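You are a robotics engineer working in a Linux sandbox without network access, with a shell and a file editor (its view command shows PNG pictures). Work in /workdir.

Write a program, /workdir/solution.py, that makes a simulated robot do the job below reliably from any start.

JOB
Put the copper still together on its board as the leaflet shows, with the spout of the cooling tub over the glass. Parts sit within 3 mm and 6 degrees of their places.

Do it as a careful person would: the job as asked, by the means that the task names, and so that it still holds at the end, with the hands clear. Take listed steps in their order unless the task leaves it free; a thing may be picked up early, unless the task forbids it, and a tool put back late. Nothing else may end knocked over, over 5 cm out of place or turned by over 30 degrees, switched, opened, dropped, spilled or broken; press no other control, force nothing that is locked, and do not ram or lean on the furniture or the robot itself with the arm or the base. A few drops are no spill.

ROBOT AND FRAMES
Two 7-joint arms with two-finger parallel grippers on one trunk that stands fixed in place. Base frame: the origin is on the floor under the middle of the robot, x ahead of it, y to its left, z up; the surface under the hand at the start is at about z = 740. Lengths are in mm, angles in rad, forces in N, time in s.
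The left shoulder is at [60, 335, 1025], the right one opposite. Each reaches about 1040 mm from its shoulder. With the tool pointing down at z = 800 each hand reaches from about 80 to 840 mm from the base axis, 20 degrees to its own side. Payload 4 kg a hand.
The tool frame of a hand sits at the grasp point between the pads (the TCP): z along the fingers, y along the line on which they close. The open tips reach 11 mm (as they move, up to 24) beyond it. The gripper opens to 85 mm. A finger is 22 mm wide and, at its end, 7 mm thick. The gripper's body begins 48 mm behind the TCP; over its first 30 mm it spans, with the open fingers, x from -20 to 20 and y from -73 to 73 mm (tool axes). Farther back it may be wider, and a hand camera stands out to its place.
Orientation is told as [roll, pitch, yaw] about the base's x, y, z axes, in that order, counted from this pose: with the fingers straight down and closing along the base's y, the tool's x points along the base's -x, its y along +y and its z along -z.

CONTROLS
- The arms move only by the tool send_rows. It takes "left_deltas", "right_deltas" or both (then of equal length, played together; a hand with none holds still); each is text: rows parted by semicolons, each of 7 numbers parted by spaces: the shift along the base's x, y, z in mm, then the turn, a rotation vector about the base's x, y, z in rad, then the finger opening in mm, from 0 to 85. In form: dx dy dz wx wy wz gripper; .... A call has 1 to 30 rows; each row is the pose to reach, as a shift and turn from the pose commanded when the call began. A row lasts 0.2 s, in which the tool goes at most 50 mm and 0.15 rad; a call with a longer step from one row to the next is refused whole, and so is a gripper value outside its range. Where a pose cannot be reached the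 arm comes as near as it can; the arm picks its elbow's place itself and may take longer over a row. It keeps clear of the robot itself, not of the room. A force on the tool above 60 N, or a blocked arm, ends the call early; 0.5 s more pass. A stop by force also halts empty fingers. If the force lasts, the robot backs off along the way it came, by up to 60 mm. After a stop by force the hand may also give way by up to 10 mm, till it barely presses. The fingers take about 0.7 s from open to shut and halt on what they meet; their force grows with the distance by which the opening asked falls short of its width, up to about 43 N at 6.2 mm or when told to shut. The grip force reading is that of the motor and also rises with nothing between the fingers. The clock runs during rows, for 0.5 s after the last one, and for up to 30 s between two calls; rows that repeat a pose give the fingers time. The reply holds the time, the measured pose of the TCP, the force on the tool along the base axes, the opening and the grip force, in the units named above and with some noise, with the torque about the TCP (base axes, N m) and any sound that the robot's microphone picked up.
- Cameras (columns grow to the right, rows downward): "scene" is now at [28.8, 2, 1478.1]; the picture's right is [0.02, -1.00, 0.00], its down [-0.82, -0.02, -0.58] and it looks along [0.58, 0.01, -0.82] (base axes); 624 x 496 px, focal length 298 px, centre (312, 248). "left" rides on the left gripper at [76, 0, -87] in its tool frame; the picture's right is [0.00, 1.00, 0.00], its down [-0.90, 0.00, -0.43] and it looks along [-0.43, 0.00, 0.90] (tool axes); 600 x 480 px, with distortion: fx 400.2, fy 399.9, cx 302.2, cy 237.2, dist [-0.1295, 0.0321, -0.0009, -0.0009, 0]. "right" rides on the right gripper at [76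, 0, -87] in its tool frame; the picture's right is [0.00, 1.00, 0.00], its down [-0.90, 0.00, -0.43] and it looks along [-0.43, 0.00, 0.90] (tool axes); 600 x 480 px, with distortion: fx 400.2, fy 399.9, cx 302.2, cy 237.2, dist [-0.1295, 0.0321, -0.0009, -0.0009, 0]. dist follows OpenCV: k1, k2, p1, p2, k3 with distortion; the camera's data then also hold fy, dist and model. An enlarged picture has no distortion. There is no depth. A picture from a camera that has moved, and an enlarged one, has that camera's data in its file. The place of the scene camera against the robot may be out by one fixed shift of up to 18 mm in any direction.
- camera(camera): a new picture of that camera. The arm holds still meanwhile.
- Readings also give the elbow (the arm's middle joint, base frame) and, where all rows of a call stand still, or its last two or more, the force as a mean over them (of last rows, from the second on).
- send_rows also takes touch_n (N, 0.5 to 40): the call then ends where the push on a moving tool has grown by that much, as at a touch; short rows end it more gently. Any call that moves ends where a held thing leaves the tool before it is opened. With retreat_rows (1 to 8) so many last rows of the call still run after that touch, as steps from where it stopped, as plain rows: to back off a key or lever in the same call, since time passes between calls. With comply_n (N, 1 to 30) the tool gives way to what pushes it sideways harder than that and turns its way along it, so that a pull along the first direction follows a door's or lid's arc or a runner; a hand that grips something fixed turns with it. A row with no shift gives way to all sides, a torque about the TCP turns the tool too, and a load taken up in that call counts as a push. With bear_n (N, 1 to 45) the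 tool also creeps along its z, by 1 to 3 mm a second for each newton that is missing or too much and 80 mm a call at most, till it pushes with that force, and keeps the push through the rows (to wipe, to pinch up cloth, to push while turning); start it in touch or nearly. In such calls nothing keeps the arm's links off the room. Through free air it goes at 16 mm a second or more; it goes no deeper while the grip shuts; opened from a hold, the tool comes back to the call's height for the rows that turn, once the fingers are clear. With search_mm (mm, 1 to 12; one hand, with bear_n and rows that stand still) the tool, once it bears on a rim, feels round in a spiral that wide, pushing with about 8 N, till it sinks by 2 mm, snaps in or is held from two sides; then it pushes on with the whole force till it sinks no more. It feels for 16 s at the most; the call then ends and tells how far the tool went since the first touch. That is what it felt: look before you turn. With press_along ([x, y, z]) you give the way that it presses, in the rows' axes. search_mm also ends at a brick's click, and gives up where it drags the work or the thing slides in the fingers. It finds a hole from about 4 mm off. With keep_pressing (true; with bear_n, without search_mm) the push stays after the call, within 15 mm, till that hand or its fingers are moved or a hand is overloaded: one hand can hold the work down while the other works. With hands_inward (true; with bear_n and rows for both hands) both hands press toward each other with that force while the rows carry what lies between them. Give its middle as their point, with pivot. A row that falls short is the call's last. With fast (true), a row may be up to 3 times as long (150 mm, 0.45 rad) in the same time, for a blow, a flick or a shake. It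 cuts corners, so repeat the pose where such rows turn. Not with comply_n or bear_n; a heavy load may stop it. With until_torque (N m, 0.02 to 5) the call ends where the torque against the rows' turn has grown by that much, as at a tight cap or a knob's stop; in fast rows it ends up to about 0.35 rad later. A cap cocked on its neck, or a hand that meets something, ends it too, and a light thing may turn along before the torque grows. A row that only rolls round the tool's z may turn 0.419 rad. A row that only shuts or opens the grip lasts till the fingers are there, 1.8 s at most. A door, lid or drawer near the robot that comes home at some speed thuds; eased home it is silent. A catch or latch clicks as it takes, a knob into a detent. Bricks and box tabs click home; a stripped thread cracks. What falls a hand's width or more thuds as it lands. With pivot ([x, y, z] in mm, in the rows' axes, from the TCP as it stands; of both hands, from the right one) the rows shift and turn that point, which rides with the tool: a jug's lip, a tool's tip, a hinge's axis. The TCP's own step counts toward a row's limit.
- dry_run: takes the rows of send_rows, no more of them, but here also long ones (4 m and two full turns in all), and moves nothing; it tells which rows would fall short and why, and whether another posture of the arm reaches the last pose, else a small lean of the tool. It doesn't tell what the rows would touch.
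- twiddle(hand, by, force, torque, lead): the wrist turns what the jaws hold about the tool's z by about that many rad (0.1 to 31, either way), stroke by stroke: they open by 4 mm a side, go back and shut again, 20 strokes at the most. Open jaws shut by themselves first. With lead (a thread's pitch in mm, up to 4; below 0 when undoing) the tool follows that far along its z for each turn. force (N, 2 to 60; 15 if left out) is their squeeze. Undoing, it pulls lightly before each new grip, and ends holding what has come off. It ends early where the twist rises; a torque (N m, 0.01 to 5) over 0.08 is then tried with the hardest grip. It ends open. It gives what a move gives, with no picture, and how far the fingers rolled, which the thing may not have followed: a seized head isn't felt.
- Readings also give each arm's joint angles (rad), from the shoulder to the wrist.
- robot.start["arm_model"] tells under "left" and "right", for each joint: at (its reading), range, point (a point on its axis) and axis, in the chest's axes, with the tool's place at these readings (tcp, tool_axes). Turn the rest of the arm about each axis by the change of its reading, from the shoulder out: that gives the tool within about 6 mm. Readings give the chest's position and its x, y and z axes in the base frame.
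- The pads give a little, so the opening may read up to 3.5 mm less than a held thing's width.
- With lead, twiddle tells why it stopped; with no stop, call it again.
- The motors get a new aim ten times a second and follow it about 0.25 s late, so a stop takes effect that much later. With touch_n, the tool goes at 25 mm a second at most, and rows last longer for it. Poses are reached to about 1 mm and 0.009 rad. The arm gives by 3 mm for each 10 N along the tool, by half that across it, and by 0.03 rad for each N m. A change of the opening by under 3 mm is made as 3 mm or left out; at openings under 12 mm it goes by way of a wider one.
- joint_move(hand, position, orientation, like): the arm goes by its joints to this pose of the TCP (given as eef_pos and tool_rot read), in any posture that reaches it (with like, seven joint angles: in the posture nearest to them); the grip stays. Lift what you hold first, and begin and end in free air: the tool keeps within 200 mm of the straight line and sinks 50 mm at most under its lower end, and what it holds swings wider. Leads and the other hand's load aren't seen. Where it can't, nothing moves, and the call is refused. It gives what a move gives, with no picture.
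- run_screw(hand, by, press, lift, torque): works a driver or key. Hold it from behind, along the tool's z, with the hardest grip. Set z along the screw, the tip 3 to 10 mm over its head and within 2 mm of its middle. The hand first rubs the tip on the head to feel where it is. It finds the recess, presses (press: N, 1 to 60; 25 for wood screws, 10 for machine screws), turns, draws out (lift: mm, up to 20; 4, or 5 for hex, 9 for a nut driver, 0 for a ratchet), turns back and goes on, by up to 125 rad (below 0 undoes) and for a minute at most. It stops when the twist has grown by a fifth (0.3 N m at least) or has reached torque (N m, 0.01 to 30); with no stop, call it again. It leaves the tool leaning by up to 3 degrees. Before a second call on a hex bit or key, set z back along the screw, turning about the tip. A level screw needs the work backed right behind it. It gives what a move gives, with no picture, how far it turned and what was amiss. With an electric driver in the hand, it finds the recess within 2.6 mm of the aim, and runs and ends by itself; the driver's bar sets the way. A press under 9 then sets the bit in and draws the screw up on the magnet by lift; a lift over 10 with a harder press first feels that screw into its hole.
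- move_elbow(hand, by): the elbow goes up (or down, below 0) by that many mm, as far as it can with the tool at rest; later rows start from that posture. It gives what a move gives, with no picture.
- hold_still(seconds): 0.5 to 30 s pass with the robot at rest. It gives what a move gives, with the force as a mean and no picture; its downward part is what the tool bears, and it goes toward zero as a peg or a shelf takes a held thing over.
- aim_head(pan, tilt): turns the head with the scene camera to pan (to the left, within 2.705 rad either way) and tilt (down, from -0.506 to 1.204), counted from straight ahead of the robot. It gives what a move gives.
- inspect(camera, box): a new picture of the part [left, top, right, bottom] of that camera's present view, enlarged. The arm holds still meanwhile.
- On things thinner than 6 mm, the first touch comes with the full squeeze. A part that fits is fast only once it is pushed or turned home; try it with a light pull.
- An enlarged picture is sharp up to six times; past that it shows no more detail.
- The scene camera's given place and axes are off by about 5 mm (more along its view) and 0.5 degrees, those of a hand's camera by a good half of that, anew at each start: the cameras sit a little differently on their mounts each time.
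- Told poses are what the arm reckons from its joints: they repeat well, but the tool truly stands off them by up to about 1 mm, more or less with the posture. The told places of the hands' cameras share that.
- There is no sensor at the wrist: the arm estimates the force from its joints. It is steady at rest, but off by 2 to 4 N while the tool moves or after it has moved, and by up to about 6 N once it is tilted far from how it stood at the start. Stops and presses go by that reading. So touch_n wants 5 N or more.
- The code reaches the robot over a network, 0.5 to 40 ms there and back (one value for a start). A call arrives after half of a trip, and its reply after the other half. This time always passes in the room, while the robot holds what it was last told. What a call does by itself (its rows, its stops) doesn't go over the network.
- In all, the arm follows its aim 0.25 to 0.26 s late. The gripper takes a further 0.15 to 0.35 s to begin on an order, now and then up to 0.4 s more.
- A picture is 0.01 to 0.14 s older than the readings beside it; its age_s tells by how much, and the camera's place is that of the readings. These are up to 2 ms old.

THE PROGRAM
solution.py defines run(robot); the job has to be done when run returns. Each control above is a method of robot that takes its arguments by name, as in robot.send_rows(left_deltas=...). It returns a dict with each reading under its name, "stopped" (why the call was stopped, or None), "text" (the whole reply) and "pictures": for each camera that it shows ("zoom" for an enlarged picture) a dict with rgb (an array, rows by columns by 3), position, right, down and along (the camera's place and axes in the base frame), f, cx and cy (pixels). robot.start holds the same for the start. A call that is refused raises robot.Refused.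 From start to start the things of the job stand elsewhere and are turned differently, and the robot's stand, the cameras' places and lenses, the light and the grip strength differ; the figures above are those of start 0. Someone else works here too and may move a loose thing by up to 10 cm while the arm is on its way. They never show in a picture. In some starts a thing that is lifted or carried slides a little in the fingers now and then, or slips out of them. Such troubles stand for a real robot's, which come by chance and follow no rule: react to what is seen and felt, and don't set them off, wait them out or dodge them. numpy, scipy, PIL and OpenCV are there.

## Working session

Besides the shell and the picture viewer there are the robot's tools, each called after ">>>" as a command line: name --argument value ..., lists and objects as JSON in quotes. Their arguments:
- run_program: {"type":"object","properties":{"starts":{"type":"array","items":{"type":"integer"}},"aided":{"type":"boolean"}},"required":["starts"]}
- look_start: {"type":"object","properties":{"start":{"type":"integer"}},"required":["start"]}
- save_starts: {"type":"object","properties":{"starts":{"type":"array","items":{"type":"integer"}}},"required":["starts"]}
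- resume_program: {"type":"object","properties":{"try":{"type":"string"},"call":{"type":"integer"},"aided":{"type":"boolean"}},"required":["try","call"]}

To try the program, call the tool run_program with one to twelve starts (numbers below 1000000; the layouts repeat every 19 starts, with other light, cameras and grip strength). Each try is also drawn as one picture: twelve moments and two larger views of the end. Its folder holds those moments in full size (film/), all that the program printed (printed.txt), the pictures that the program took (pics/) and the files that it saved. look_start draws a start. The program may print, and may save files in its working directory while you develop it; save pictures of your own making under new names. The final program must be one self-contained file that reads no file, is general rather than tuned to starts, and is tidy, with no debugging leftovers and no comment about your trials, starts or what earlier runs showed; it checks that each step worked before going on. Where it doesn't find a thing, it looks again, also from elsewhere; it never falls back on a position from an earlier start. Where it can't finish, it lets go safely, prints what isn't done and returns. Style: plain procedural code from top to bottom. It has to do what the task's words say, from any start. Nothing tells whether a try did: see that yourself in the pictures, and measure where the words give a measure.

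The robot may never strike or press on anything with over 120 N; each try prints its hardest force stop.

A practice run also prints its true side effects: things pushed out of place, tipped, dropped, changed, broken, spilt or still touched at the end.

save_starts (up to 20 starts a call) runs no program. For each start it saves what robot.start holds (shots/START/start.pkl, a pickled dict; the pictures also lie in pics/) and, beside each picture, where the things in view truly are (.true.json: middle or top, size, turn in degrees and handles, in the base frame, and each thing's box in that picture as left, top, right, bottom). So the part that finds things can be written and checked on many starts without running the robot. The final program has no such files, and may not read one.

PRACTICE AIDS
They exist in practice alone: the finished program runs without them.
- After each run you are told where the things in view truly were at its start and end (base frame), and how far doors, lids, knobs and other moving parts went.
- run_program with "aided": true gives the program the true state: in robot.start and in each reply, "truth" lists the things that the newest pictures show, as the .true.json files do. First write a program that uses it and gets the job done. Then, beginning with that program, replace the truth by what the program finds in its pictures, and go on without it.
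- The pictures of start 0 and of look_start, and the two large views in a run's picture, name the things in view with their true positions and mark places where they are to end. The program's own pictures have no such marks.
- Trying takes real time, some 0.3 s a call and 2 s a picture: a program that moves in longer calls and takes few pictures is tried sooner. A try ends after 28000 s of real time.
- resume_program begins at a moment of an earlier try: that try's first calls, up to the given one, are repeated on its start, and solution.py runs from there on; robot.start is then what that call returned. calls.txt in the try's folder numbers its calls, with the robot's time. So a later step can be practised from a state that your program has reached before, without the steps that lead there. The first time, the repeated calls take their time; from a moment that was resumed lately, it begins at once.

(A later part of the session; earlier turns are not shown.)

```bash
cd /workdir; cat src/a_geometry.py src/b_vision.py
```

```text
"""Puts the copper still together on its board, step by step as the leaflet shows.

Every part is known as a small mesh. The meshes are matched to the colours and edges in the pictures to find
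the parts on the table, in the fingers and on the still. Lengths are in mm, angles in rad.
"""
from functools import lru_cache

import cv2
import numpy as np
from numpy.linalg import inv, norm
from scipy.spatial.transform import Rotation, Slerp

TABLE = 740.0
UP = np.array([0.0, 0.0, 1.0])
TURN = 2 * np.pi
COPPER, BRASS, WOOD, IRON, WHITE, STEEL, GLASS, GREEN = range(8)


# ---------------------------------------------------------------- poses and meshes

def frame(position=(0, 0, 0), turn=(0, 0, 0)):
    pose = np.eye(4)
    pose[:3, :3] = Rotation.from_rotvec(turn).as_matrix()
    pose[:3, 3] = position
    return pose


def spin(angle):
    return frame(turn=(0, 0, angle))


def raised(pose, by):
    return frame(by * UP) @ pose


def place(pose, points):
    return np.asarray(points) @ np.swapaxes(pose[..., :3, :3], -1, -2) + pose[..., :3, 3]


def unit(vectors):
    return vectors / (norm(vectors, axis=-1, keepdims=True) + 1e-12)


def gap(a, b):
    """The distance and the angle between two poses."""
    return norm(a[:3, 3] - b[:3, 3]), Rotation.from_matrix(a[:3, :3].T @ b[:3, :3]).magnitude()


def skin(rings, stuff):
    """The surface over a stack of closed rings: quads, and edges with the two quads beside each."""
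    m, n = rings.shape[:2]
    at = np.arange(m * n).reshape(m, n)
    beside = np.roll(at, -1, 1)
    quads = np.stack([at[:-1], beside[:-1], beside[1:], at[1:]], -1).reshape(-1, 4)
    face = at[:-1]
    edges = np.vstack([np.stack([at, beside], -1).reshape(-1, 2), np.stack([at[:-1], at[1:]], -1).reshape(-1, 2)])
    sides = np.vstack([np.stack([np.vstack([face[:1], face]), np.vstack([face, face[-1:]])], -1).reshape(-1, 2),
                       np.stack([face, np.roll(face, 1, 1)], -1).reshape(-1, 2)])
    points = rings.reshape(-1, 3)
    corner = points[quads]
    normals = unit(np.cross(corner[:, 2] - corner[:, 0], corner[:, 3] - corner[:, 1]))
    sharp = (np.sum(normals[sides[:, 0]] * normals[sides[:, 1]], 1) < 0.8) | (sides[:, 0] == sides[:, 1])
    return dict(points=points, quads=quads, normals=normals, edges=edges, sides=sides, sharp=sharp,
                stuff=np.full(len(quads), stuff))


def lathe(profile, stuff, at=(0, 0, 0)):
    r, z = np.array(profile, float).T
    a = np.linspace(0, TURN, 48 if r.max() > 13 else 24, endpoint=False)
    return skin(np.stack([np.outer(r, np.cos(a)), np.outer(r, np.sin(a)), np.outer(z, a * 0 + 1)], -1) + at, stuff)


def tube(path, radius, stuff, side=(0, 1, 0)):
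    path = np.array(path, float)
    ahead = unit(np.gradient(path, axis=0))
    u = unit(np.cross(side, ahead))
    a = np.linspace(0, TURN, 16, endpoint=False)[:, None]
    return skin(path[:, None] + radius * (np.cos(a) * u[:, None] + np.sin(a) * np.cross(ahead, u)[:, None]), stuff)


def block(layers, stuff):
    """A body of rectangular sections, each given as (x0, x1, y0, y1, z), from the bottom up."""
    rings = np.array([[(x0, y0, z), (x1, y0, z), (x1, y1, z), (x0, y1, z)] for x0, x1, y0, y1, z in layers], float)
    lids = np.repeat(rings.mean(1, keepdims=True), 4, 1)
    return skin(np.concatenate([lids[:1], rings, lids[-1:]]), stuff)


def box(x0, x1, y0, y1, z0, z1, stuff):
    return block([(x0, x1, y0, y1, z0), (x0, x1, y0, y1, z1)], stuff)


def bent(corners, radius):
    corners = np.array(corners, float)
    t = np.linspace(0, 1, 7)[:, None]
    bends = [b + radius * ((1 - t) ** 2 * unit(a - b) + t ** 2 * unit(c - b))
             for a, b, c in zip(corners, corners[1:], corners[2:])]
    return np.vstack([corners[:1], *bends, corners[-1:]])


def mouth(outer, inner, chamfer, top, floor):
    return [(outer, top), (inner + chamfer, top), (inner, top - chamfer), (inner, floor)]


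def join(*pieces):
    """One mesh of several, with spots strewn evenly over its surface."""
    mesh = {key: np.concatenate([piece[key] for piece in pieces]) for key in ("points", "normals", "sharp", "stuff")}
    for key, counted in (("quads", "points"), ("edges", "points"), ("sides", "quads")):
        starts = np.cumsum([0] + [len(piece[counted]) for piece in pieces])
        mesh[key] = np.concatenate([piece[key] + start for piece, start in zip(pieces, starts)])
    a, b, c, d = np.moveaxis(mesh["points"][mesh["quads"]], 1, 0)
    area = np.cumsum(norm(np.cross(c - a, d - b), axis=1) / 2)
    chance = np.random.default_rng(0)
    k = chance.permutation(np.searchsorted(area, np.arange(0.5, area[-1], min(5.0, area[-1] / 1500))))
    u, v = chance.random((2, len(k), 1))
    mesh["spots"] = (1 - u) * ((1 - v) * a[k] + v * d[k]) + u * ((1 - v) * b[k] + v * c[k])
    mesh["spot_quads"] = k
    low, high = mesh["points"].min(0), mesh["points"].max(0)
    mesh["middle"] = (low + high) / 2
    mesh["radius"] = norm(mesh["points"] - mesh["middle"], axis=1).max()
    return mesh


def plug(x, z):
    return lathe([(0, 0), (4.6, 0), (6.1, 1.5), (6.1, 12.3), (9.25, 12.3), (9.25, 17), (0, 17)], BRASS, (x, 0, z))


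def trio(x, first):
    return [(x + 52 * np.cos(a), 52 * np.sin(a), 0) for a in np.radians(first + np.array([0, 120, 240]))]


WINDING = np.linspace(0, 4 * TURN, 81)
MESHES = {
    "board": join(
        box(-164.6, 164.6, -67.6, 67.6, 0, 18, WOOD),
        *[lathe([(9.9, 18)] + mouth(9.9, 5.1, 2.3, 26, 18), BRASS, at) for at in trio(-95, 90) + trio(55, 60)],
        lathe([(27.4, 18)] + mouth(27.4, 23.8, 1.6, 24, 18), BRASS, (-95, 0, 0)),
        lathe([(20.4, 18)] + mouth(20.4, 17, 1.6, 23, 18), BRASS, (133, 0, 0))),
    "burner": join(
        lathe([(0, 0), (21.5, 0), (23, 1.5), (23, 18.9), (19.5, 22.4), (7, 25.1), (7, 30), (0, 30)], BRASS),
        lathe([(3.5, 30), (3.5, 35), (2.5, 36), (0, 36)], WHITE)),
    "tripod": join(
        lathe([(42.1, 41.6), (49.1, 41.6)] + mouth(49.1, 42.1, 1.8, 53.5, 41.6), IRON),
        *[lathe([(0, 0), (3.2, 0), (4.4, 1.2), (4.4, 50.2), (3.4, 51.2), (0, 51.2)], IRON, at) for at in trio(0, 0)]),
    "boiler": join(
        lathe([(0, 0), (39.8, 0), (41.3, 1.5), (41.3, 7), (47.5, 7), (55.4, 20), (55.8, 38.5), (52.9, 44.4),
               (29, 66.7)] + mouth(29, 25.4, 1.6, 86, 69.5) + [(20.8, 69.5), (20.8, 65), (0, 10)], COPPER)),
    "sieve": join(
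        lathe([(0, 0), (23.6, 0), (24.6, 1), (24.6, 3.6), (3, 3.6), (3, 23.7), (6.5, 23.7), (6.5, 36.6), (5.5, 37.6),
               (0, 37.6)], BRASS)),
    "head": join(
        lathe([(0, 0), (23.2, 0), (24.7, 1.5), (24.7, 10), (29.2, 10), (37.1, 21.7), (37.3, 33), (34.8, 38.7),
               (12, 57.3)] + mouth(12, 6.7, 2.1, 74, 58) + [(0, 58)], COPPER)),
    "glass": join(lathe([(0, 0), (16, 0), (20, 43.6), (18, 43.6), (14.5, 7), (0, 7)], GLASS)),
    "tub": join(
        lathe([(0, 0), (39.9, 0), (41.4, 1.5), (41.4, 7), (44.5, 7), (48, 80), (49.1, 81), (49.1, 81.6), (45, 81.6),
               (41.2, 12.2), (0, 12.2)], COPPER),
        tube(bent([(44, 0, 19.4), (73, 0, 16.7), (73, 0, 6.3)], 6), 3.2, BRASS)),
    "coil": join(
        lathe([(0, 0), (38.8, 0), (40.3, 1.5), (40.3, 3.8), (0, 3.8)], COPPER),
        tube(np.c_[29.1 * np.cos(WINDING), 29.1 * np.sin(WINDING), np.linspace(8.1, 60.3, 81)], 4.4, COPPER, UP),
        tube([(29.1, 0, 60.3), (8.8, 8.1, 65.3), (0, 0, 78)], 4.4, COPPER, UP),
        lathe([(5, 76), (12, 84)] + mouth(12, 6.75, 2.1, 103.8, 88) + [(0, 88)], COPPER)),
    "neck": join(
        tube(bent([(-75, 0, 50.6), (-75, 0, 82.9), (75, 0, 58.1), (75, 0, 17)], 17), 5.66, COPPER),
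        plug(-75, 33.6), plug(75, 0),
        lathe([(0, 77), (7.9, 77)] + mouth(7.9, 3.5, 2, 100.4, 86) + [(0, 86)], BRASS, (-49, 0, 0))),
    "thermometer": join(
        lathe([(0, 0), (1.5, 0), (3, 2), (3, 13), (8, 13), (15, 16), (15, 27), (13.6, 28)], STEEL),
        lathe([(13.6, 28), (0, 28)], WHITE)),
    "thermometer rest": join(
        box(-25, 25, -25, 25, 0, 4.8, WHITE), lathe([(15, 4.8)] + mouth(15, 3.7, 1, 18.2, 4.8), WHITE)),
    "pipe rest": join(
        box(-95, 95, -24, 24, 0, 6, WHITE),
        *[lathe([(14, 6)] + mouth(14, 6.6, 1.5, top, top - 12), WHITE, (x, 0, 0)) for x, top in ((-75, 54), (75, 20))]),
    "leaflet": join(block([(-210, 210, -96, -94, 0), (-210, 210, 55, 57, 265)], WHITE),
                    box(-210, 210, -93, 96, 0, 1.5, WHITE)),
    "bottle": join(
        lathe([(0, 0), (40, 0), (40, 160), (33, 190), (19, 225), (14, 255), (14, 300), (0, 300)], GREEN)),
}


def tip(width):
    """How far the fingertips reach beyond the TCP at this opening."""
    return np.sqrt(57.15 ** 2 - (width / 2 - 5.5) ** 2) - 32.6


@lru_cache(None)
def fingers(closed, opened):
    """The room that the fingers and the palm take up between two openings, in the tool's frame."""
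    a, b, end, far = closed / 2, opened / 2, tip(closed), tip(opened)
    layers = [(20, 8, 68, far - 105), (20, 8, max(b + 31, 64), far - 85), (20, max(a - 2, 0), b + 31, end - 47),
              (20, a, b + 20, end - 38), (11.5, a, b + 14, end - 37), (11.5, a, b + 7.5, end)]
    return join(block([(-x, x, near, out, z) for x, near, out, z in layers], IRON),
                block([(-x, x, -out, -near, z) for x, near, out, z in layers], IRON),
                box(-21, 21, -43, 43, -80, -46, IRON))


HAND = join(lathe([(0, -350), (47, -350), (47, -125), (40, -120), (39, -78), (0, -78)], IRON),
            box(35, 98, -17, 17, -116, -78, IRON), box(-56, -30, -16, 16, -120, -78, IRON),
            box(35, 82, -51, 51, -176, -127, IRON))


# ---------------------------------------------------------------- matching meshes to pictures

mounts = {name: np.eye(4) for name in ("scene", "left", "right")}
greys = {}
table = {}


def told_pose(picture):
    pose = frame(picture["position"])
    pose[:3, :3] = Rotation.from_matrix(np.c_[picture["right"], picture["down"], picture["along"]]).as_matrix()
    return pose


def make_view(picture, camera, blockers=(), scale=1.0):
    """What the matching needs of an undistorted picture; blockers are (mesh, pose) that may hide things in it."""
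    rgb = np.asarray(picture["rgb"], np.float32)
    if scale < 1:
        rgb = cv2.resize(rgb, None, fx=scale, fy=scale, interpolation=cv2.INTER_AREA)
    smooth = cv2.GaussianBlur(rgb, (0, 0), 0.9)
    tone = cv2.transform(np.log(smooth + 25), np.float32([[1 / 3, 1 / 3, 1 / 3], [1.2, -1.2, 0], [0.4, 0.4, -0.8]]))
    gx, gy = cv2.Sobel(tone, -1, 1, 0, scale=1 / 8), cv2.Sobel(tone, -1, 0, 1, scale=1 / 8)
    tensor = np.dstack([(gx * gx).sum(2), (gx * gy).sum(2), (gy * gy).sum(2)])
    return dict(camera=camera, told=told_pose(picture), f=picture["f"] * scale, size=np.array(rgb.shape[1::-1]),
                centre=np.array([picture["cx"], picture["cy"]]) * scale - 0.5, level=np.log(smooth + 6),
                tensor=tensor, grain=float(np.sqrt(np.median(tensor[..., 0] + tensor[..., 2]))),
                blockers=list(blockers), picture=picture)


def eye(view):
    return view["told"] @ mounts[view["camera"]]


def pixels(view, local):
    return view["centre"] + view["f"] * local[..., :2] / np.maximum(local[..., 2:], 1.0)


def within(view, at, border=3):
    inside = (at > border) & (at < view["size"] - 1 - border)
    return inside[..., 0] & inside[..., 1]


def sample(image, at):
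    return cv2.remap(image, np.float32(at), None, cv2.INTER_LINEAR)


def facing(mesh, pose):
    """Which quads face a camera, the mesh's pose being given in that camera's frame."""
    return np.sum(mesh["normals"] * (inv(pose)[:3, 3] - mesh["points"][mesh["quads"][:, 0]]), 1) > 0


def hidden(local, bodies):
    """Which of these points, in a camera's frame, lie behind one of the (mesh, pose in that frame)."""
    ray = local[:, :2] / local[:, 2:]
    out = np.zeros(len(local), bool)
    for mesh, pose in bodies:
        middle = place(pose, mesh["middle"])
        if norm(np.cross(unit(local), middle), axis=1).min() > mesh["radius"]:
            continue
        corner = place(pose, mesh["points"])[mesh["quads"]]
        flat = corner[..., :2] / np.maximum(corner[..., 2:], 1.0)
        low, high = flat.min(1), flat.max(1)
        keep = np.flatnonzero(facing(mesh, pose) & (corner[..., 2].min(1) > 5)
                              & (high > ray.min(0)).all(1) & (low < ray.max(0)).all(1))
        low, high = low[keep], high[keep]
        i, k = np.nonzero((ray[:, :1] > low[:, 0]) & (ray[:, :1] < high[:, 0])
                          & (ray[:, 1:] > low[:, 1]) & (ray[:, 1:] < high[:, 1]))
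        k = keep[k]
        a = flat[k] - ray[i, None]
        b = np.roll(a, -1, 1)
        inside = (a[..., 0] * b[..., 1] - a[..., 1] * b[..., 0] < 1e-12).all(1)
        normal = mesh["normals"][k] @ pose[:3, :3].T
        share = np.sum(normal * corner[k, 0], 1) / np.minimum(np.sum(normal * local[i], 1), -1e-9)
        out[i[inside & ((1 - share) * local[i, 2] > 1.0)]] = True
    return out


def shown(points, mesh, pose, view, others, framed):
    """Which of these points of the mesh the view shows; unless framed, they may lie beyond its border."""
    to_eye = inv(eye(view))
    local = place(to_eye @ pose, points)
    keep = (local[:, 2] > 20) & (within(view, pixels(view, local)) | (not framed))
    if keep.any():
        bodies = [(mesh, pose), *others, *view["blockers"]] if framed else [(mesh, pose)]
        keep[keep] = ~hidden(local[keep], [(m, to_eye @ p) for m, p in bodies])
    return keep


def outline(mesh, pose, view, others=(), count=500, framed=True):
    """Points on the edges of the mesh that this view shows, with their tangents, in the mesh's frame."""
    local = inv(eye(view)) @ pose
    front = facing(mesh, local)[mesh["sides"]]
    ends = mesh["points"][mesh["edges"][(front[:, 0] != front[:, 1]) | (mesh["sharp"] & front.any(1))]]
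    flat = pixels(view, place(local, ends))
    length = np.clip(norm(flat[:, 1] - flat[:, 0], axis=1), 1e-6, 900)
    if framed:
        length *= (flat.max(1) > 0).all(1) & (flat.min(1) < view["size"]).all(1)
    total = np.cumsum(length)
    marks = np.arange(0.5, total[-1], max(2.0, total[-1] / count))
    k = np.searchsorted(total, marks)
    points = ends[k, 0] + ((total[k] - marks) / length[k])[:, None] * (ends[k, 1] - ends[k, 0])
    keep = shown(points, mesh, pose, view, others, framed)
    return points[keep], unit(ends[k, 1] - ends[k, 0])[keep]


def surface(mesh, pose, view, others=(), count=400, framed=True):
    """Spots of the mesh that this view shows, evenly spread in the picture, and what they are made of."""
    spots, quads = mesh["spots"][:3 * count], mesh["spot_quads"][:3 * count]
    frontal = np.sum(mesh["normals"][quads] * unit((inv(pose) @ eye(view))[:3, 3] - spots), 1)
    keep = frontal > np.linspace(0.05, 1, len(spots))
    keep[keep] = shown(spots[keep], mesh, pose, view, others, framed)
    return spots[keep], mesh["stuff"][quads[keep]]


def across(view, local, points, tangents):
    """The pixels of outline points and the unit normals of the outline there."""
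    at = pixels(view, place(local, points))
    along = unit(pixels(view, place(local, points + 0.1 * tangents)) - at)
    return at, np.stack([-along[:, 1], along[:, 0]], 1)


def strength(view, at, normal):
    """The slope of the picture along these normals, and from 0 to 1 how clear an edge that is."""
    xx, xy, yy = np.moveaxis(sample(view["tensor"], at), -1, 0)
    nx, ny = np.moveaxis(normal.astype(np.float32), -1, 0)
    square = nx * nx * xx + 2 * nx * ny * xy + ny * ny * yy
    slope = np.sqrt(np.maximum(square - 3 * (xx + yy - square), 0))
    return slope, slope ** 2 / (slope ** 2 + (2.0 * view["grain"] + 1e-4) ** 2) * (0.6 + 0.4 * slope / (slope + 0.04))


def edges_near(view, at, normal, span):
    """For each outline point the offsets of the four best edges along its normal, and their weights."""
    steps = np.arange(-span - 1, span + 2.0)
    slope, clear = strength(view, at[:, None] + steps[:, None] * normal[:, None], normal[:, None])
    before, here, after = slope[:, :-2], slope[:, 1:-1], slope[:, 2:]
    weight = clear[:, 1:-1] * ((here > before) & (here >= after))
    offset = steps[1:-1] + 0.5 * (after - before) / np.maximum(2 * here - before - after, 1e-9)
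    best = np.argsort(-weight, 1)[:, :4]
    weight = np.take_along_axis(weight, best, 1)
    return np.take_along_axis(offset, best, 1) * (weight > 0), weight


def fit(mesh, pose, views, slack, others=(), spans=(8, 4, 3), about=None, cameras=None):
    """Draws the pose onto the edges in the views, held back by the six slacks along and about a frame's axes.

    Cameras that are named with slacks of their own get their mounts corrected along with it.
    """
    about = pose if about is None else about
    cameras = cameras or {}
    slacks = np.concatenate([slack, *cameras.values()]) + 1e-6
    offset, before = inv(about) @ pose, dict(mounts)
    change = np.zeros(len(slacks))
    for span in spans:
        rows, offsets, weights = [], [], []
        for view in views:
            points, tangents = outline(mesh, pose, view, others)
            if len(points) < 8:
                continue
            to_eye = inv(eye(view))
            at, normal = across(view, to_eye @ pose, points, tangents)
            local = place(to_eye @ pose, points)
            pull = np.c_[normal, -np.sum(normal * local[:, :2], 1) / local[:, 2]] * view["f"] / local[:, 2:]
            turned = pull @ (to_eye @ pose @ inv(offset))[:3, :3]
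            rows.append(np.hstack([turned, np.cross(place(offset, points), turned)]
                                  + [np.c_[pull, np.cross(local, pull)] * -float(name == view["camera"])
                                     for name in cameras]))
            found, weight = edges_near(view, at, normal, span)
            offsets.append(found)
            weights.append(weight)
        if not rows:
            break
        rows, offsets, weights = np.vstack(rows), np.vstack(offsets), np.vstack(weights)
        step = np.zeros(len(slacks))
        for width in np.geomspace(span / 2, max(0.8, span / 5), 8):
            miss = offsets - (rows @ step)[:, None]
            trust = weights * np.exp(-0.5 * (miss / width) ** 2)
            trust /= (trust.sum(1, keepdims=True) + 0.15) * (3 * width) ** 2
            step += np.linalg.solve(rows.T @ (rows * trust.sum(1, keepdims=True)) + np.diag(slacks ** -2),
                                    rows.T @ (trust * miss).sum(1) - (change + step) / slacks ** 2)
        change += step
        pose = about @ frame(change[:3], change[3:6]) @ offset
        for name, part in zip(cameras, change[6:].reshape(-1, 6)):
            mounts[name] = before[name] @ frame(part[:3], part[3:])
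    return pose


def grid(low, high, step):
    return np.stack(np.meshgrid(np.arange(low[0], high[0], step), np.arange(low[1], high[1], step), [TABLE],
                                indexing="ij"), -1)[:, :, 0]


def on_table(spots, border=0):
    return (np.abs(place(inv(table["pose"]), spots)[..., :2]) < table["half"] - border).all(-1)


def table_spots(step):
    spots = grid((50, -1000), (1200, 1000), step)
    return spots[on_table(spots)]


def learn_table(view):
    """The rectangle of the table top, from where the view shows its grey."""
    spots = grid((50, -1000), (1200, 1000), 4)
    at = pixels(view, place(inv(eye(view)), spots))
    red, light, blue = np.moveaxis(sample(view["level"], at) - greys[view["camera"]], -1, 0)
    bare = within(view, at) & (np.hypot(red - light, light - blue) < 0.11) & (light > -0.4) & (light < 0.3)
    bare = cv2.morphologyEx(bare.astype(np.uint8), cv2.MORPH_OPEN, np.ones((7, 7), np.uint8))
    labels = cv2.connectedComponents(cv2.dilate(bare, np.ones((5, 5), np.uint8)))[1] * bare
    top = labels == 1 + np.argmax(np.bincount(labels.ravel(), minlength=2)[1:])
    middle, size, angle = cv2.minAreaRect(spots[top, :2].astype(np.float32))
    table.update(pose=frame((*middle, TABLE), (0, 0, np.radians(angle))), half=np.array(size) / 2)


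def learn_grey(views):
    """The colour that the table has in this camera: the commonest one where the table should be."""
    levels = []
    for view in views:
        at = pixels(view, place(inv(eye(view)), grid((280, -480), (800, 480), 8)))
        levels.append(sample(view["level"], at)[within(view, at)])
    levels = np.vstack(levels)
    levels = levels[levels[:, 0] - levels[:, 2] <= np.percentile(levels[:, 0] - levels[:, 2], 25) + 0.2]
    greys[views[0]["camera"]] = np.median(levels, 0)


def ramp(values, low, high):
    return np.clip((values - low) / (high - low), 0, 1)


def tints(view):
    """For each pixel and each stuff, from 0 to 1, how well the colour suits it."""
    if "tints" not in view:
        red, light, blue = np.moveaxis(view["level"] - greys[view["camera"]], -1, 0)
        warm, yellow = red - light, light - blue
        hue, vivid = np.degrees(np.arctan2(yellow, warm)), np.hypot(warm, yellow)
        dull, metal = ramp(vivid, 0.3, 0.18), ramp(vivid, 0.12, 0.25)
        green = cv2.GaussianBlur(yellow - 1.2 * warm, (0, 0), 1.5)
        view["tints"] = np.dstack([
            metal * ramp(hue, 15, 25) * ramp(hue, 56, 48),
            metal * ramp(hue, 57, 64) * ramp(hue, 98, 88),
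            metal * ramp(hue, 45, 50) * ramp(hue, 70, 62),
            dull * ramp(light, -0.3, -0.5),
            dull * ramp(light, 0.1, 0.3),
            dull * ramp(light, -0.9, -0.6),
            dull * ramp(green, 0.015, 0.045) * ramp(light, 0.55, 0.4) * ramp(light, -0.6, -0.4),
            ramp(light, -0.3, -0.6) * ramp(green, 0.12, 0.25) * ramp(warm, 0.1, 0)])
    return view["tints"]


def unexplained(view, others):
    """The tints without those that the known things account for."""
    left = [np.ascontiguousarray(layer) for layer in np.moveaxis(tints(view), -1, 0)]
    for mesh, pose in others:
        local = inv(eye(view)) @ pose
        corner = place(local, mesh["points"])[mesh["quads"]]
        keep = facing(mesh, local) & (corner[..., 2].min(1) > 20)
        for quad, stuff in zip(np.round(pixels(view, corner[keep])).astype(np.int32), mesh["stuff"][keep]):
            cv2.fillConvexPoly(left[stuff], quad, 0.0)
    return np.dstack(left)


def tint_at(layers, at, stuff):
    height, width, depth = layers.shape
    x, y = (at[..., 0] + 0.5).astype(np.int32), (at[..., 1] + 0.5).astype(np.int32)
    inside = (x >= 0) & (x < width) & (y >= 0) & (y < height)
    return layers.take(((y * width + x) * depth + stuff) * inside) * inside


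def shifted_pixels(view, pose, points, shifts):
    """The pixels of the points (rows) under each shift (columns) of their pose."""
    to_eye = inv(eye(view))
    x, y, z = np.float32(place(to_eye @ pose, points).T)[:, :, None] + np.float32(to_eye[:3, :3] @ shifts.T)[:, None]
    scale = float(view["f"]) / np.maximum(z, 1)
    return cv2.merge([x * scale + float(view["centre"][0]), y * scale + float(view["centre"][1])])


def edge_scores(mesh, pose, view, shifts, others=(), framed=True):
    """How well the mesh's edges lie on the picture's, for each shift of the pose."""
    points, tangents = outline(mesh, pose, view, others, 200, framed)
    if len(points) < 12:
        return np.zeros(len(shifts))
    normal = across(view, inv(eye(view)) @ pose, points, tangents)[1][:, None]
    return np.concatenate([strength(view, shifted_pixels(view, pose, points, some), normal)[1].mean(0)
                           for some in np.array_split(shifts, len(shifts) // 4000 + 1)])


def match(mesh, pose, view, others=()):
    """How well edges and colours bear out the mesh at this pose, and the share of it that the view shows."""
    points, tangents = outline(mesh, pose, view, others)
    spots, stuff = surface(mesh, pose, view, others)
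    if len(points) < 12 or len(spots) < 5:
        return 0.0, 0.0, 0.0
    local = inv(eye(view)) @ pose
    offsets, weights = edges_near(view, *across(view, local, points, tangents), 3)
    edges = (weights * np.exp(-0.5 * (offsets / 1.2) ** 2)).max(1).mean()
    colour = tint_at(tints(view), pixels(view, place(local, spots)), stuff).mean()
    return edges, colour, len(spots) / len(surface(mesh, pose, view, framed=False)[0])


def rescaled(view, middle, per_mm):
    """The view at no more than so many pixels per mm at that point."""
    now = view["f"] / max(place(inv(eye(view)), middle)[2], 60)
    scale = 2 ** (np.round(2 * np.log2(per_mm / now)) / 2)
    if scale >= 1:
        return view
    if scale not in view:
        view[scale] = make_view(view["picture"], view["camera"], view["blockers"], scale)
    return view[scale]


def search(mesh, attitudes, spots, step, view, others):
    """The best (score, pose) of the mesh in one of these attitudes at one of these spots, a step apart."""
    spots = spots[within(view, pixels(view, place(inv(eye(view)), spots + mesh["middle"][2] * UP)))]
    if not len(spots):
        return 0.0, None
    coarse = rescaled(view, spots.mean(0), 1.7 / step)
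    layers = unexplained(coarse, others)
    lens = eye(view)[:3, 3]
    cell = 0.25 * norm(lens - spots.mean(0))
    width = int(2 * mesh["radius"] * coarse["f"] / norm(lens - spots.mean(0))) + 3
    at = pixels(coarse, place(inv(eye(view)), spots + mesh["middle"][2] * UP))
    plenty = tint_at(cv2.blur(layers, (width, width)), at[:, None], np.arange(8)) > 0.03
    found = []
    for attitude in attitudes:
        frontal = mesh["normals"][mesh["spot_quads"][:600]] @ attitude[:3, :3].T @ unit(lens - spots.mean(0))
        chosen = np.flatnonzero(frontal > np.linspace(0.1, 1, 600))[:80]
        stuff = mesh["stuff"][mesh["spot_quads"][chosen]]
        left = spots[plenty[:, np.bincount(stuff).argmax()]]
        total = np.zeros(len(left))
        for first, last, least in ((0, 4, 0.2), (4, 16, 0.35), (16, 80, 0.45)):
            if len(left) and first < len(chosen):
                at = shifted_pixels(coarse, attitude, mesh["spots"][chosen[first:last]], left)
                total = total + tint_at(layers, at, stuff[first:last, None]).sum(0)
                keep = total > least * len(chosen[:last])
                left, total = left[keep], total[keep]
        cells = np.floor(left[:, :2] / cell) @ [1, 1000]
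        for number in np.unique(cells):
            near, colour = left[cells == number], total[cells == number] / len(chosen)
            middle = near[np.argmax(colour)]
            scores = colour * edge_scores(mesh, frame(middle) @ attitude, coarse, near - middle, framed=False)
            found.append((scores.max(), frame(near[np.argmax(scores)]) @ attitude))
    tried, best = [], (0.0, None)
    for score, pose in sorted(found, key=lambda item: -item[0]):
        if len(tried) < 6 and not any(np.all(np.less(gap(pose, other), (4 * step, 0.3))) for other in tried):
            tried.append(pose)
            level = frame(pose[:3, 3])
            pose = fit(mesh, pose, [coarse], (2 * step, 2 * step, 0, 0, 0, 0.1), others, (4, 3), level)
            fine = rescaled(view, pose[:3, 3], 3.4 / step)
            pose = fit(mesh, pose, [fine], (step, step, 0, 0, 0, 0.05), others, (4, 3), level)
            edges, colour, share = match(mesh, pose, fine, others)
            best = max(best, (edges * colour * min(1.0, 1.5 * share), pose), key=lambda item: item[0])
    return best
```

```bash
cd /workdir; cat src/c_motion.py src/d_looking.py src/e_steps.py
```

```text
# ---------------------------------------------------------------- the arms and the room they have

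SIDES = {"left": 1, "right": -1}
DOWN = np.diag([-1.0, 1.0, -1.0])
UPPER_ARM, FOREARM, WRIST = 420.8, 314.3, 309.5
MAP_CORNER, MAP_SIZE, MAP_CELL = np.array([-200.0, -1200.0]), (800, 1200), 2.0

readings = {}
openings = {hand: 85.0 for hand in SIDES}
things = {}
held = {}


class Trouble(Exception):
    """A step did not go as planned and has to be taken up anew."""


def mesh_of(name):
    return MESHES[name.rstrip(" 12")]


def bodies(*without):
    return [(mesh_of(name), pose) for name, pose in things.items() if name not in without]


def hand_poses(positions, angles):
    positions, angles = np.broadcast_arrays(np.asarray(positions, float), np.asarray(angles, float))
    poses = np.tile(np.eye(4), positions.shape[:-1] + (1, 1))
    poses[..., :3, :3] = Rotation.from_euler("xyz", angles.reshape(-1, 3)).as_matrix().reshape(angles.shape + (3,)) @ DOWN
    poses[..., :3, 3] = positions
    return poses


def tool(hand):
    return hand_poses(readings[hand + "_eef_pos"], readings[hand + "_tool_rot"])


def shoulder(hand):
    return np.add(readings["chest position"], (60, 335 * SIDES[hand], 0))


def posture(hand, poses):
    """Elbow, wrist, their span from the shoulder, and the wrist's bend and roll, with the elbow up."""
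    camera, ahead = poses[..., :3, 0], poses[..., :3, 2]
    wrist = poses[..., :3, 3] - WRIST * ahead
    span = norm(wrist - shoulder(hand), axis=-1, keepdims=True)
    way = (wrist - shoulder(hand)) / span
    along = np.clip((UPPER_ARM ** 2 - FOREARM ** 2 + span ** 2) / (2 * span), 0, UPPER_ARM)
    elbow = shoulder(hand) + along * way + np.sqrt(UPPER_ARM ** 2 - along ** 2) * unit(UP - way * way[..., 2:])
    back = unit(elbow - wrist)
    bend = np.arccos(np.clip(-np.sum(back * ahead, -1), -1, 1))
    roll = np.arctan2(np.sum(np.cross(back, camera) * ahead, -1), -np.sum(back * camera, -1))
    return elbow, wrist, span[..., 0], bend, roll


def strain(hand, poses):
    """A cost that grows toward the limits of the arm and is infinite beyond them."""
    _, _, span, bend, roll = posture(hand, poses)
    cost = (3 * ramp(span, 670, 725) ** 2 + 3 * ramp(span, 330, 255) ** 2 + 3 * ramp(bend, 1.7, 2.0) ** 2
            + 3 * ramp(bend, 0.6, 0.25) ** 2 + 3 * ramp(np.abs(roll), 1.6, 2.8) ** 2)
    return np.where((span > 255) & (span < 725) & (bend > 0.25) & (bend < 2.0) & (np.abs(roll) < 2.8), cost, np.inf)


def map_cells(points):
    cells = ((points[..., :2] - MAP_CORNER) / MAP_CELL).astype(np.int32)
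    return np.clip(cells[..., 0], 0, MAP_SIZE[0] - 1) * MAP_SIZE[1] + np.clip(cells[..., 1], 0, MAP_SIZE[1] - 1)


def height_maps(margins, *without):
    """The height of whatever stands at each spot or within each margin of it; beyond the table all is shunned."""
    spots = grid(MAP_CORNER, MAP_CORNER + MAP_CELL * np.array(MAP_SIZE), 10 * MAP_CELL)
    beside = ~on_table(spots, -90) & (spots[..., 0] > 150)
    heights = np.where(beside, np.where(spots[..., 0] > table["pose"][0, 3] + 250, 1500, TABLE + 200), TABLE)
    heights = np.kron(np.float32(heights), np.ones((10, 10), np.float32))
    for mesh, pose in bodies(*without):
        points = place(pose, np.vstack([mesh["spots"], mesh["points"]]))
        np.maximum.at(heights.reshape(-1), map_cells(points), np.float32(points[:, 2]))
    return [cv2.dilate(heights, cv2.getStructuringElement(cv2.MORPH_ELLIPSE, (2 * int(margin / MAP_CELL) + 1,) * 2))
            for margin in margins]


def hand_points(closed, opened, load=None):
    """Points on the hand, and on a (mesh, pose in the hand) that it carries, in the tool's frame."""
    grip = fingers(round(closed), round(opened))
    points = [grip["points"], grip["spots"][:700], HAND["points"], HAND["spots"][:400]]
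    if load is not None:
        points.append(place(load[1], np.vstack([load[0]["spots"][:500], load[0]["points"][::5]])))
    return np.vstack(points)


def rises(hand, poses, points, maps):
    """For each height map, by how much each pose would have to rise for the hand and the arm to be clear."""
    elbow, wrist = posture(hand, poses)[:2]
    share = np.linspace(0, 1, 14)[:, None]
    links = np.concatenate([wrist[:, None] + share * (elbow - wrist)[:, None],
                            elbow[:, None] + share * (shoulder(hand) - elbow[:, None])], 1)
    side = unit(np.cross(UP, wrist - shoulder(hand)))[:, None]
    links = np.concatenate([links + side * y - UP * z for y, z in ((-70, 20), (-35, 55), (0, 60), (35, 55), (70, 20))], 1)
    every = np.concatenate([points @ np.swapaxes(poses[:, :3, :3], 1, 2) + poses[:, None, :3, 3], links], 1)
    cells = map_cells(every)
    return np.array([(heights.take(cells) - every[..., 2]).max(1) for heights in maps])


def routes(hand, goal):
    """Ways from the hand's pose to the goal that clear all known things, the lowest first."""
    start = tool(hand)
    load = (mesh_of(held[hand][0]), held[hand][1]) if hand in held else None
    points = hand_points(openings[hand], openings[hand], load)
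    maps = height_maps((4, 12, 24))
    share = np.linspace(0, 1, 81)[:, None]
    a, b = (Rotation.from_matrix(pose[:3, :3] @ DOWN).as_euler("xyz") for pose in (start, goal))
    line = start[:3, 3] + share * (goal[:3, 3] - start[:3, 3])
    now = -SIDES[hand] * readings[hand + "_joint angles"][6]
    options = []
    for turns in (0, -1, 1):
        plain = hand_poses(line, a + share * (b - a + (0, 0, turns * TURN)))
        for bulge in (0, -70, -140, -220, 70, 140):
            poses = plain.copy()
            out = (posture(hand, poses)[1] - shoulder(hand))[:, :2]
            far = norm(out, axis=1, keepdims=True)
            ends = far[0] + share * (far[-1] - far[0])
            wanted = np.clip(far + bulge * np.sin(np.pi * share), np.minimum(ends, 360), np.maximum(ends, 640))
            poses[:, :2, 3] += out / far * (wanted - far)
            rolls = np.unwrap(posture(hand, poses)[4])
            rolls += TURN * np.round((now - rolls[0]) / TURN)
            if abs(rolls[-1]) > np.pi:
                continue
            moves = norm(np.diff(place(poses[:, None], [(90, 0, 0), (-90, 0, 0)])[..., 0, :, :2], axis=0), axis=-1)
            gone = np.r_[0, np.cumsum(moves.max(1))]
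            free = np.minimum(gone, gone[-1] - gone)
            tight, middling, wide = rises(hand, poses, points, maps) + poses[:, 2, 3]
            need = np.where(free < 15, tight + 2, np.where(free < 50, middling + 10, wide + (20 if load else 35)))
            need[[0, -1]] = start[2, 3], goal[2, 3]
            need = np.minimum(np.maximum.accumulate(need), np.maximum.accumulate(need[::-1])[::-1])
            poses[:, 2, 3] = np.max(need - 1.5 * np.maximum(np.abs(gone - gone[:, None]) - 8, 0), 1)
            span, bend = posture(hand, poses)[2:4]
            if span.max() < 728 and span.min() > 250 and bend.max() < 2.02:
                options.append((poses[:, 2, 3].mean() + 0.15 * abs(bulge) + 200 * ramp(bend.min(), 0.4, 0.1), poses))
    return [poses for _, poses in sorted(options, key=lambda option: option[0])]


def rows_along(start, poses, step):
    """Poses a row apart that lead from the start through the given ones."""
    poses = np.concatenate([start[None], poses])
    turns = Rotation.from_matrix(poses[:, :3, :3])
    effort = np.maximum(norm(np.diff(poses[:, :3, 3], axis=0), axis=1), (turns[1:] * turns[:-1].inv()).magnitude() * 280)
    effort = np.r_[0, np.cumsum(effort / step + 1e-6)]
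    marks = np.linspace(0, effort[-1], int(np.ceil(effort[-1])) + 1)[1:]
    rows = np.tile(np.eye(4), (len(marks), 1, 1))
    rows[:, :3, :3] = Slerp(effort, turns)(marks).as_matrix()
    rows[:, :3, 3] = np.stack([np.interp(marks, effort, poses[:, k, 3]) for k in range(3)], 1)
    return rows


def rows_text(start, rows, opening):
    turns = Rotation.from_matrix(rows[:, :3, :3] @ start[:3, :3].T).as_rotvec()
    numbers = np.c_[rows[:, :3, 3] - start[:3, 3], turns, np.full(len(rows), opening)]
    return ";".join(" ".join("%.4f" % number for number in row) for row in numbers)


def send(robot, hand, rows, **options):
    opening = 0.0 if hand in held else openings[hand]
    readings.update(robot.send_rows(**{hand + "_deltas": rows_text(tool(hand), rows, opening)}, **options))
    return readings["stopped"]


def pause(robot):
    readings.update(robot.hold_still(seconds=0.5))


def follow(robot, hand, poses, step, **options):
    """Moves through the poses; tells whether the last one was reached."""
    rows = rows_along(tool(hand), np.reshape(poses, (-1, 4, 4)), step)
    for some in np.array_split(rows, np.ceil(len(rows) / 21)):
        if send(robot, hand, some, **options) or np.any(np.greater(gap(tool(hand), some[-1]), (6, 0.06))):
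            return False
    return True


def set_fingers(robot, hand, opening):
    openings[hand] = opening
    send(robot, hand, tool(hand)[None])
    pause(robot)


def travel(robot, hand, goal):
    """Takes the hand to the goal: straight up, across over all things, and straight down."""
    if np.all(np.less(gap(tool(hand), goal), (0.5, 0.005))):
        return
    for poses in routes(hand, goal)[:3]:
        rows = rows_along(tool(hand), np.concatenate([poses, goal[None]]), 38)
        rows = rows[np.unique(np.linspace(0, len(rows) - 1, 30).round().astype(int))]
        if "every row is in reach" in robot.dry_run(**{hand + "_deltas": rows_text(tool(hand), rows, 40)})["text"]:
            break
    else:
        raise Trouble("no way for the %s hand" % hand)
    for leg in (poses[0], poses, goal):
        if np.size(leg) > 16 or gap(tool(hand), leg)[0] > 3:
            if not follow(robot, hand, leg, 26 if hand in held else 38):
                raise Trouble("the %s hand was stopped on its way" % hand)


def rest_pose(hand):
    return hand_poses((230, 700 * SIDES[hand], TABLE + 355), (0, 0, 3.4 * SIDES[hand]))


def park(robot, *hands):
    for hand in hands:
        if gap(tool(hand), rest_pose(hand))[0] > 10:
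            travel(robot, hand, rest_pose(hand))


def use(robot, hand):
    park(robot, *[other for other in SIDES if other != hand])


# ---------------------------------------------------------------- looking

lenses = {}

# What to search for, large things first: name, step in mm, and the turns to try.
SEARCHES = {
    "board": (6, np.arange(0, 360, 5)), "leaflet": (10, np.arange(-135, -44, 3)),
    "bottle 1": (6, [0]), "bottle 2": (6, [0]),
    "pipe rest": (4, np.arange(0, 360, 6)), "thermometer rest": (3, np.arange(0, 90, 15)),
    "tub": (3, [0]), "boiler": (3, [0]), "coil": (3, [0, 90, 180, 270]), "head": (3, [0]),
    "neck": (3, np.arange(0, 360, 4)), "tripod 1": (3, np.arange(0, 120, 10)), "tripod 2": (3, np.arange(0, 120, 10)),
    "burner": (2.5, [0]), "sieve": (2.5, [0]), "thermometer": (2.5, [0]), "glass": (2.5, [0])}
FIXTURES = ("leaflet", "bottle 1", "bottle 2", "pipe rest", "thermometer rest")


def scene_view(robot):
    """The whole table from the head, put together from enlarged pictures."""
    park(robot, *SIDES)
    whole = robot.camera(camera="scene")["pictures"]["scene"]
    centre, size, f = np.array([whole["cx"], whole["cy"]]), np.array(whole["rgb"].shape[1::-1]), 900.0
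    low = np.maximum(centre + whole["f"] * np.array([-1.15, -0.62]), 0)
    high = np.minimum(centre + whole["f"] * np.array([1.15, 0.46]), size)
    zoom = f / whole["f"]
    rgb = np.zeros((*((high - low) * zoom).astype(int)[::-1], 3), np.uint8)
    centre = (centre - low) * zoom
    counts = np.ceil((high - low) * zoom / size - 0.15).astype(int)
    xs, ys = (np.linspace(low[k], high[k], counts[k] + 1) for k in (0, 1))
    tiles = [robot.inspect(camera="scene", box=[int(max(x0 - 2, 0)), int(max(y0 - 2, 0)), int(min(x1 + 3, size[0])),
                                                int(min(y1 + 3, size[1]))])["pictures"]["zoom"]
             for x0, x1 in zip(xs, xs[1:]) for y0, y1 in zip(ys, ys[1:])]
    for tile in [whole] + tiles:
        scale = f / tile["f"]
        shift = centre - 0.5 - scale * (np.array([tile["cx"], tile["cy"]]) - 0.5)
        cv2.warpAffine(np.ascontiguousarray(tile["rgb"]), np.c_[scale * np.eye(2), shift], rgb.shape[1::-1], rgb,
                       cv2.INTER_CUBIC, cv2.BORDER_TRANSPARENT)
    return make_view(dict(whole, rgb=rgb, f=f, cx=centre[0], cy=centre[1]), "scene")


def hand_view(robot, hand, points=None):
    """A picture from the hand, enlarged to these points if any are given."""
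    pause(robot)
    lens = lenses[hand]
    size = np.array(lens["rgb"].shape[1::-1])
    middle, half = size / 2, size / 2
    if points is not None:
        local = place(inv(tool(hand) @ lens["mount"] @ mounts[hand]), points)
        ray = np.clip(local[:, :2] / np.maximum(local[:, 2:], 10), -1, 1)
        square = np.sum(ray ** 2, 1, keepdims=True)
        at = lens["f"] * ray * (1 + lens["dist"][0] * square + lens["dist"][1] * square ** 2) + (lens["cx"], lens["cy"])
        low, high = np.clip([at.min(0), at.max(0)], 0, size)
        half = half * np.clip(np.max((high - low + 50) / size), 0.25, 1)
        middle = np.clip((low + high) / 2, half, size - half)
    picture = robot.inspect(camera=hand, box=np.r_[middle - half, middle + half].round().astype(int).tolist())
    width = round(readings[hand + "_gripper_width"])
    return make_view(picture["pictures"]["zoom"], hand, [(fingers(max(width - 2, 0), width + 2), tool(hand))])


def viewpoint(hand, target, distance, roll=0.0):
    """The cost and the pose of the easiest look at the target, with the wrist's roll near the given one."""
    yaws, leans = np.meshgrid(np.linspace(0, TURN, 24, endpoint=False), np.linspace(-0.6, 0.6, 7))
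    poses = hand_poses((0, 0, 0), np.stack([0 * yaws, leans, yaws], -1).reshape(-1, 3))
    poses[:, :3, 3] = target - place(poses @ lenses[hand]["mount"], distance * unit(np.array([0, -0.12, 1])))
    lift = np.maximum(rises(hand, poses, hand_points(85, 85), height_maps([30]))[0] + 30, 0)
    poses[:, 2, 3] += lift
    cost = strain(hand, poses) + 6 * leans.ravel() ** 2 + lift / 20 + 3 * (posture(hand, poses)[4] - roll) ** 2
    return cost.min(), poses[np.argmin(cost)]


def look_at(robot, target, distance, roll=0.0, hands=tuple(SIDES)):
    """Brings the better placed hand over the target and returns its name."""
    options = [(*viewpoint(hand, target, distance, roll), hand) for hand in hands]
    cost, pose, hand = min(options, key=lambda option: option[0] + norm(tool(option[2])[:2, 3] - target[:2]) / 300)
    if np.isinf(cost):
        raise Trouble("no hand can look there")
    use(robot, hand)
    travel(robot, hand, pose)
    return hand


def shifts_within(reach, step, axes=np.eye(3)[:2]):
    marks = np.arange(-np.ceil(reach / step), np.ceil(reach / step) + 1) * step
    return np.stack(np.meshgrid(marks, marks), -1).reshape(-1, 2) @ axes


def home_in(mesh, guesses, shifts, view, others, slack, about=None):
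    """The pose that suits the view best, starting from the best of the guesses under any of the shifts."""
    middle = place(guesses[0], mesh["middle"])
    coarse = rescaled(view, middle, 1.2)
    scores = np.array([edge_scores(mesh, guess, coarse, shifts, others) for guess in guesses])
    scores *= 1 - 0.1 * norm(shifts, axis=1) / (norm(shifts, axis=1).max() + 1)
    k, j = np.unravel_index(np.argmax(scores), scores.shape)
    pose = frame(shifts[j]) @ guesses[k]
    for scaled, spans in ((coarse, (4, 3)), (rescaled(view, middle, 4.0), (5, 3, 3))):
        pose = fit(mesh, pose, [scaled], slack, others, spans, frame(pose[:3, 3]) if about is None else about)
    return pose


def score_in(view, mesh, pose, others):
    edges, colour, share = match(mesh, pose, rescaled(view, place(pose, mesh["middle"]), 2.5), others)
    return edges * colour * min(1.0, 4 * share)


def turned(pose, degrees):
    """The pose turned about the vertical through its origin by each of these angles."""
    return [frame(pose[:3, 3]) @ spin(a) @ frame(-pose[:3, 3]) @ pose for a in np.radians(degrees)]


def track(name, view, reach=8, degrees=(0,), others=None):
    """Corrects the pose of a thing that stands about where it is thought to; tells whether it was seen there."""
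    mesh, others = mesh_of(name), bodies(name) if others is None else others
    slack = (2, 2, 0, 0, 0, 0 if name in ROUND else 0.03)
    pose = home_in(mesh, turned(things[name], degrees), shifts_within(reach, 1.2), view, others, slack)
    if score_in(view, mesh, pose, others) < 0.33:
        return False
    things[name] = pose
    return True


def seek(name, view, spots=None):
    """Searches the view for a thing that stands upright on the table; tells whether it was found."""
    step, degrees = SEARCHES[name]
    spots = table_spots(step) if spots is None else spots
    score, pose = search(mesh_of(name), [spin(a) for a in np.radians(degrees)], spots, step, view, bodies(name))
    if score < (0.2 if name in FIXTURES[:3] else 0.46 if name in ("burner", "thermometer") else 0.36):
        return False
    things[name] = pose
    return True


def calibrate(robot, scene):
    """Corrects all three cameras' mounts from pictures of the board taken with the hands turned several ways."""
    board, views = MESHES["board"], []
    for hand, side in SIDES.items():
        for roll in side * np.array([-2.1, -0.7, 0.7, 2.1]):
            middle = place(things["board"], (0, 0, 18))
            try:
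                look_at(robot, middle + 40 * unit(shoulder(hand) - middle) * (1, 1, 0), 260, roll, [hand])
            except Trouble:
                continue
            views.append(hand_view(robot, hand))
            if hand not in greys:
                learn_grey(views[-1:])
            if not track("board", views[-1], 36 if len(views) == 1 else 10, (-3, -1.5, 0, 1.5, 3)):
                views.pop()
        if any(view["camera"] == hand for view in views):
            learn_grey([view for view in views if view["camera"] == hand])
    cameras = {hand: (3, 3, 3, 0.006, 0.006, 0.006) for hand in SIDES}
    for per_mm, spans in ((0.4, (6, 4)), (0.8, (5, 3)), (4, (5, 3, 3))):
        scaled = [rescaled(view, things["board"][:3, 3], per_mm) for view in views]
        things["board"] = fit(board, things["board"], scaled, (3, 3, 0, 0, 0, 0.02), bodies("board"), spans,
                              cameras=cameras)
    before = eye(scene)
    seen = home_in(board, [things["board"]], shifts_within(40, 1.2), scene, [], (3, 3, 0, 0, 0, 0.02))
    mounts["scene"] = inv(scene["told"]) @ things["board"] @ inv(seen) @ before
    fit(board, things["board"], [scene], np.zeros(6), spans=(6, 4, 3), cameras={"scene": (12, 12, 12, 0.008, 0.008, 0.008)})
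    for name, pose in things.items():
        if name != "board":
            middle = place(pose, mesh_of(name)["middle"])
            lens, moved = eye(scene)[:3, 3], place(eye(scene) @ inv(before), middle)
            shift = lens + (moved - lens) * (middle[2] - lens[2]) / (moved[2] - lens[2]) - middle
            things[name] = frame(shift) @ pose
    for name in things:
        if name != "board" and name not in FIXTURES[:3]:
            track(name, scene, 5)


def survey(robot):
    for hand in SIDES:
        picture = robot.start["pictures"][hand]
        lenses[hand] = dict(picture, mount=inv(tool(hand)) @ told_pose(picture))
    table.update(pose=frame((600, 0, TABLE)), half=np.array([600, 1200]))
    for hand in SIDES:
        follow(robot, hand, raised(tool(hand), max(rest_pose(hand)[2, 3] - tool(hand)[2, 3], 0)), 38)
    readings.update(robot.aim_head(pan=0.0, tilt=0.98))
    scene = scene_view(robot)
    learn_grey([scene])
    learn_table(scene)
    for name in SEARCHES:
        seek(name, scene)
    calibrate(robot, scene)

ROUND = ("burner", "boiler", "sieve", "head", "glass", "thermometer")

def run(robot):
    readings.update(robot.start)
    survey(robot)
```

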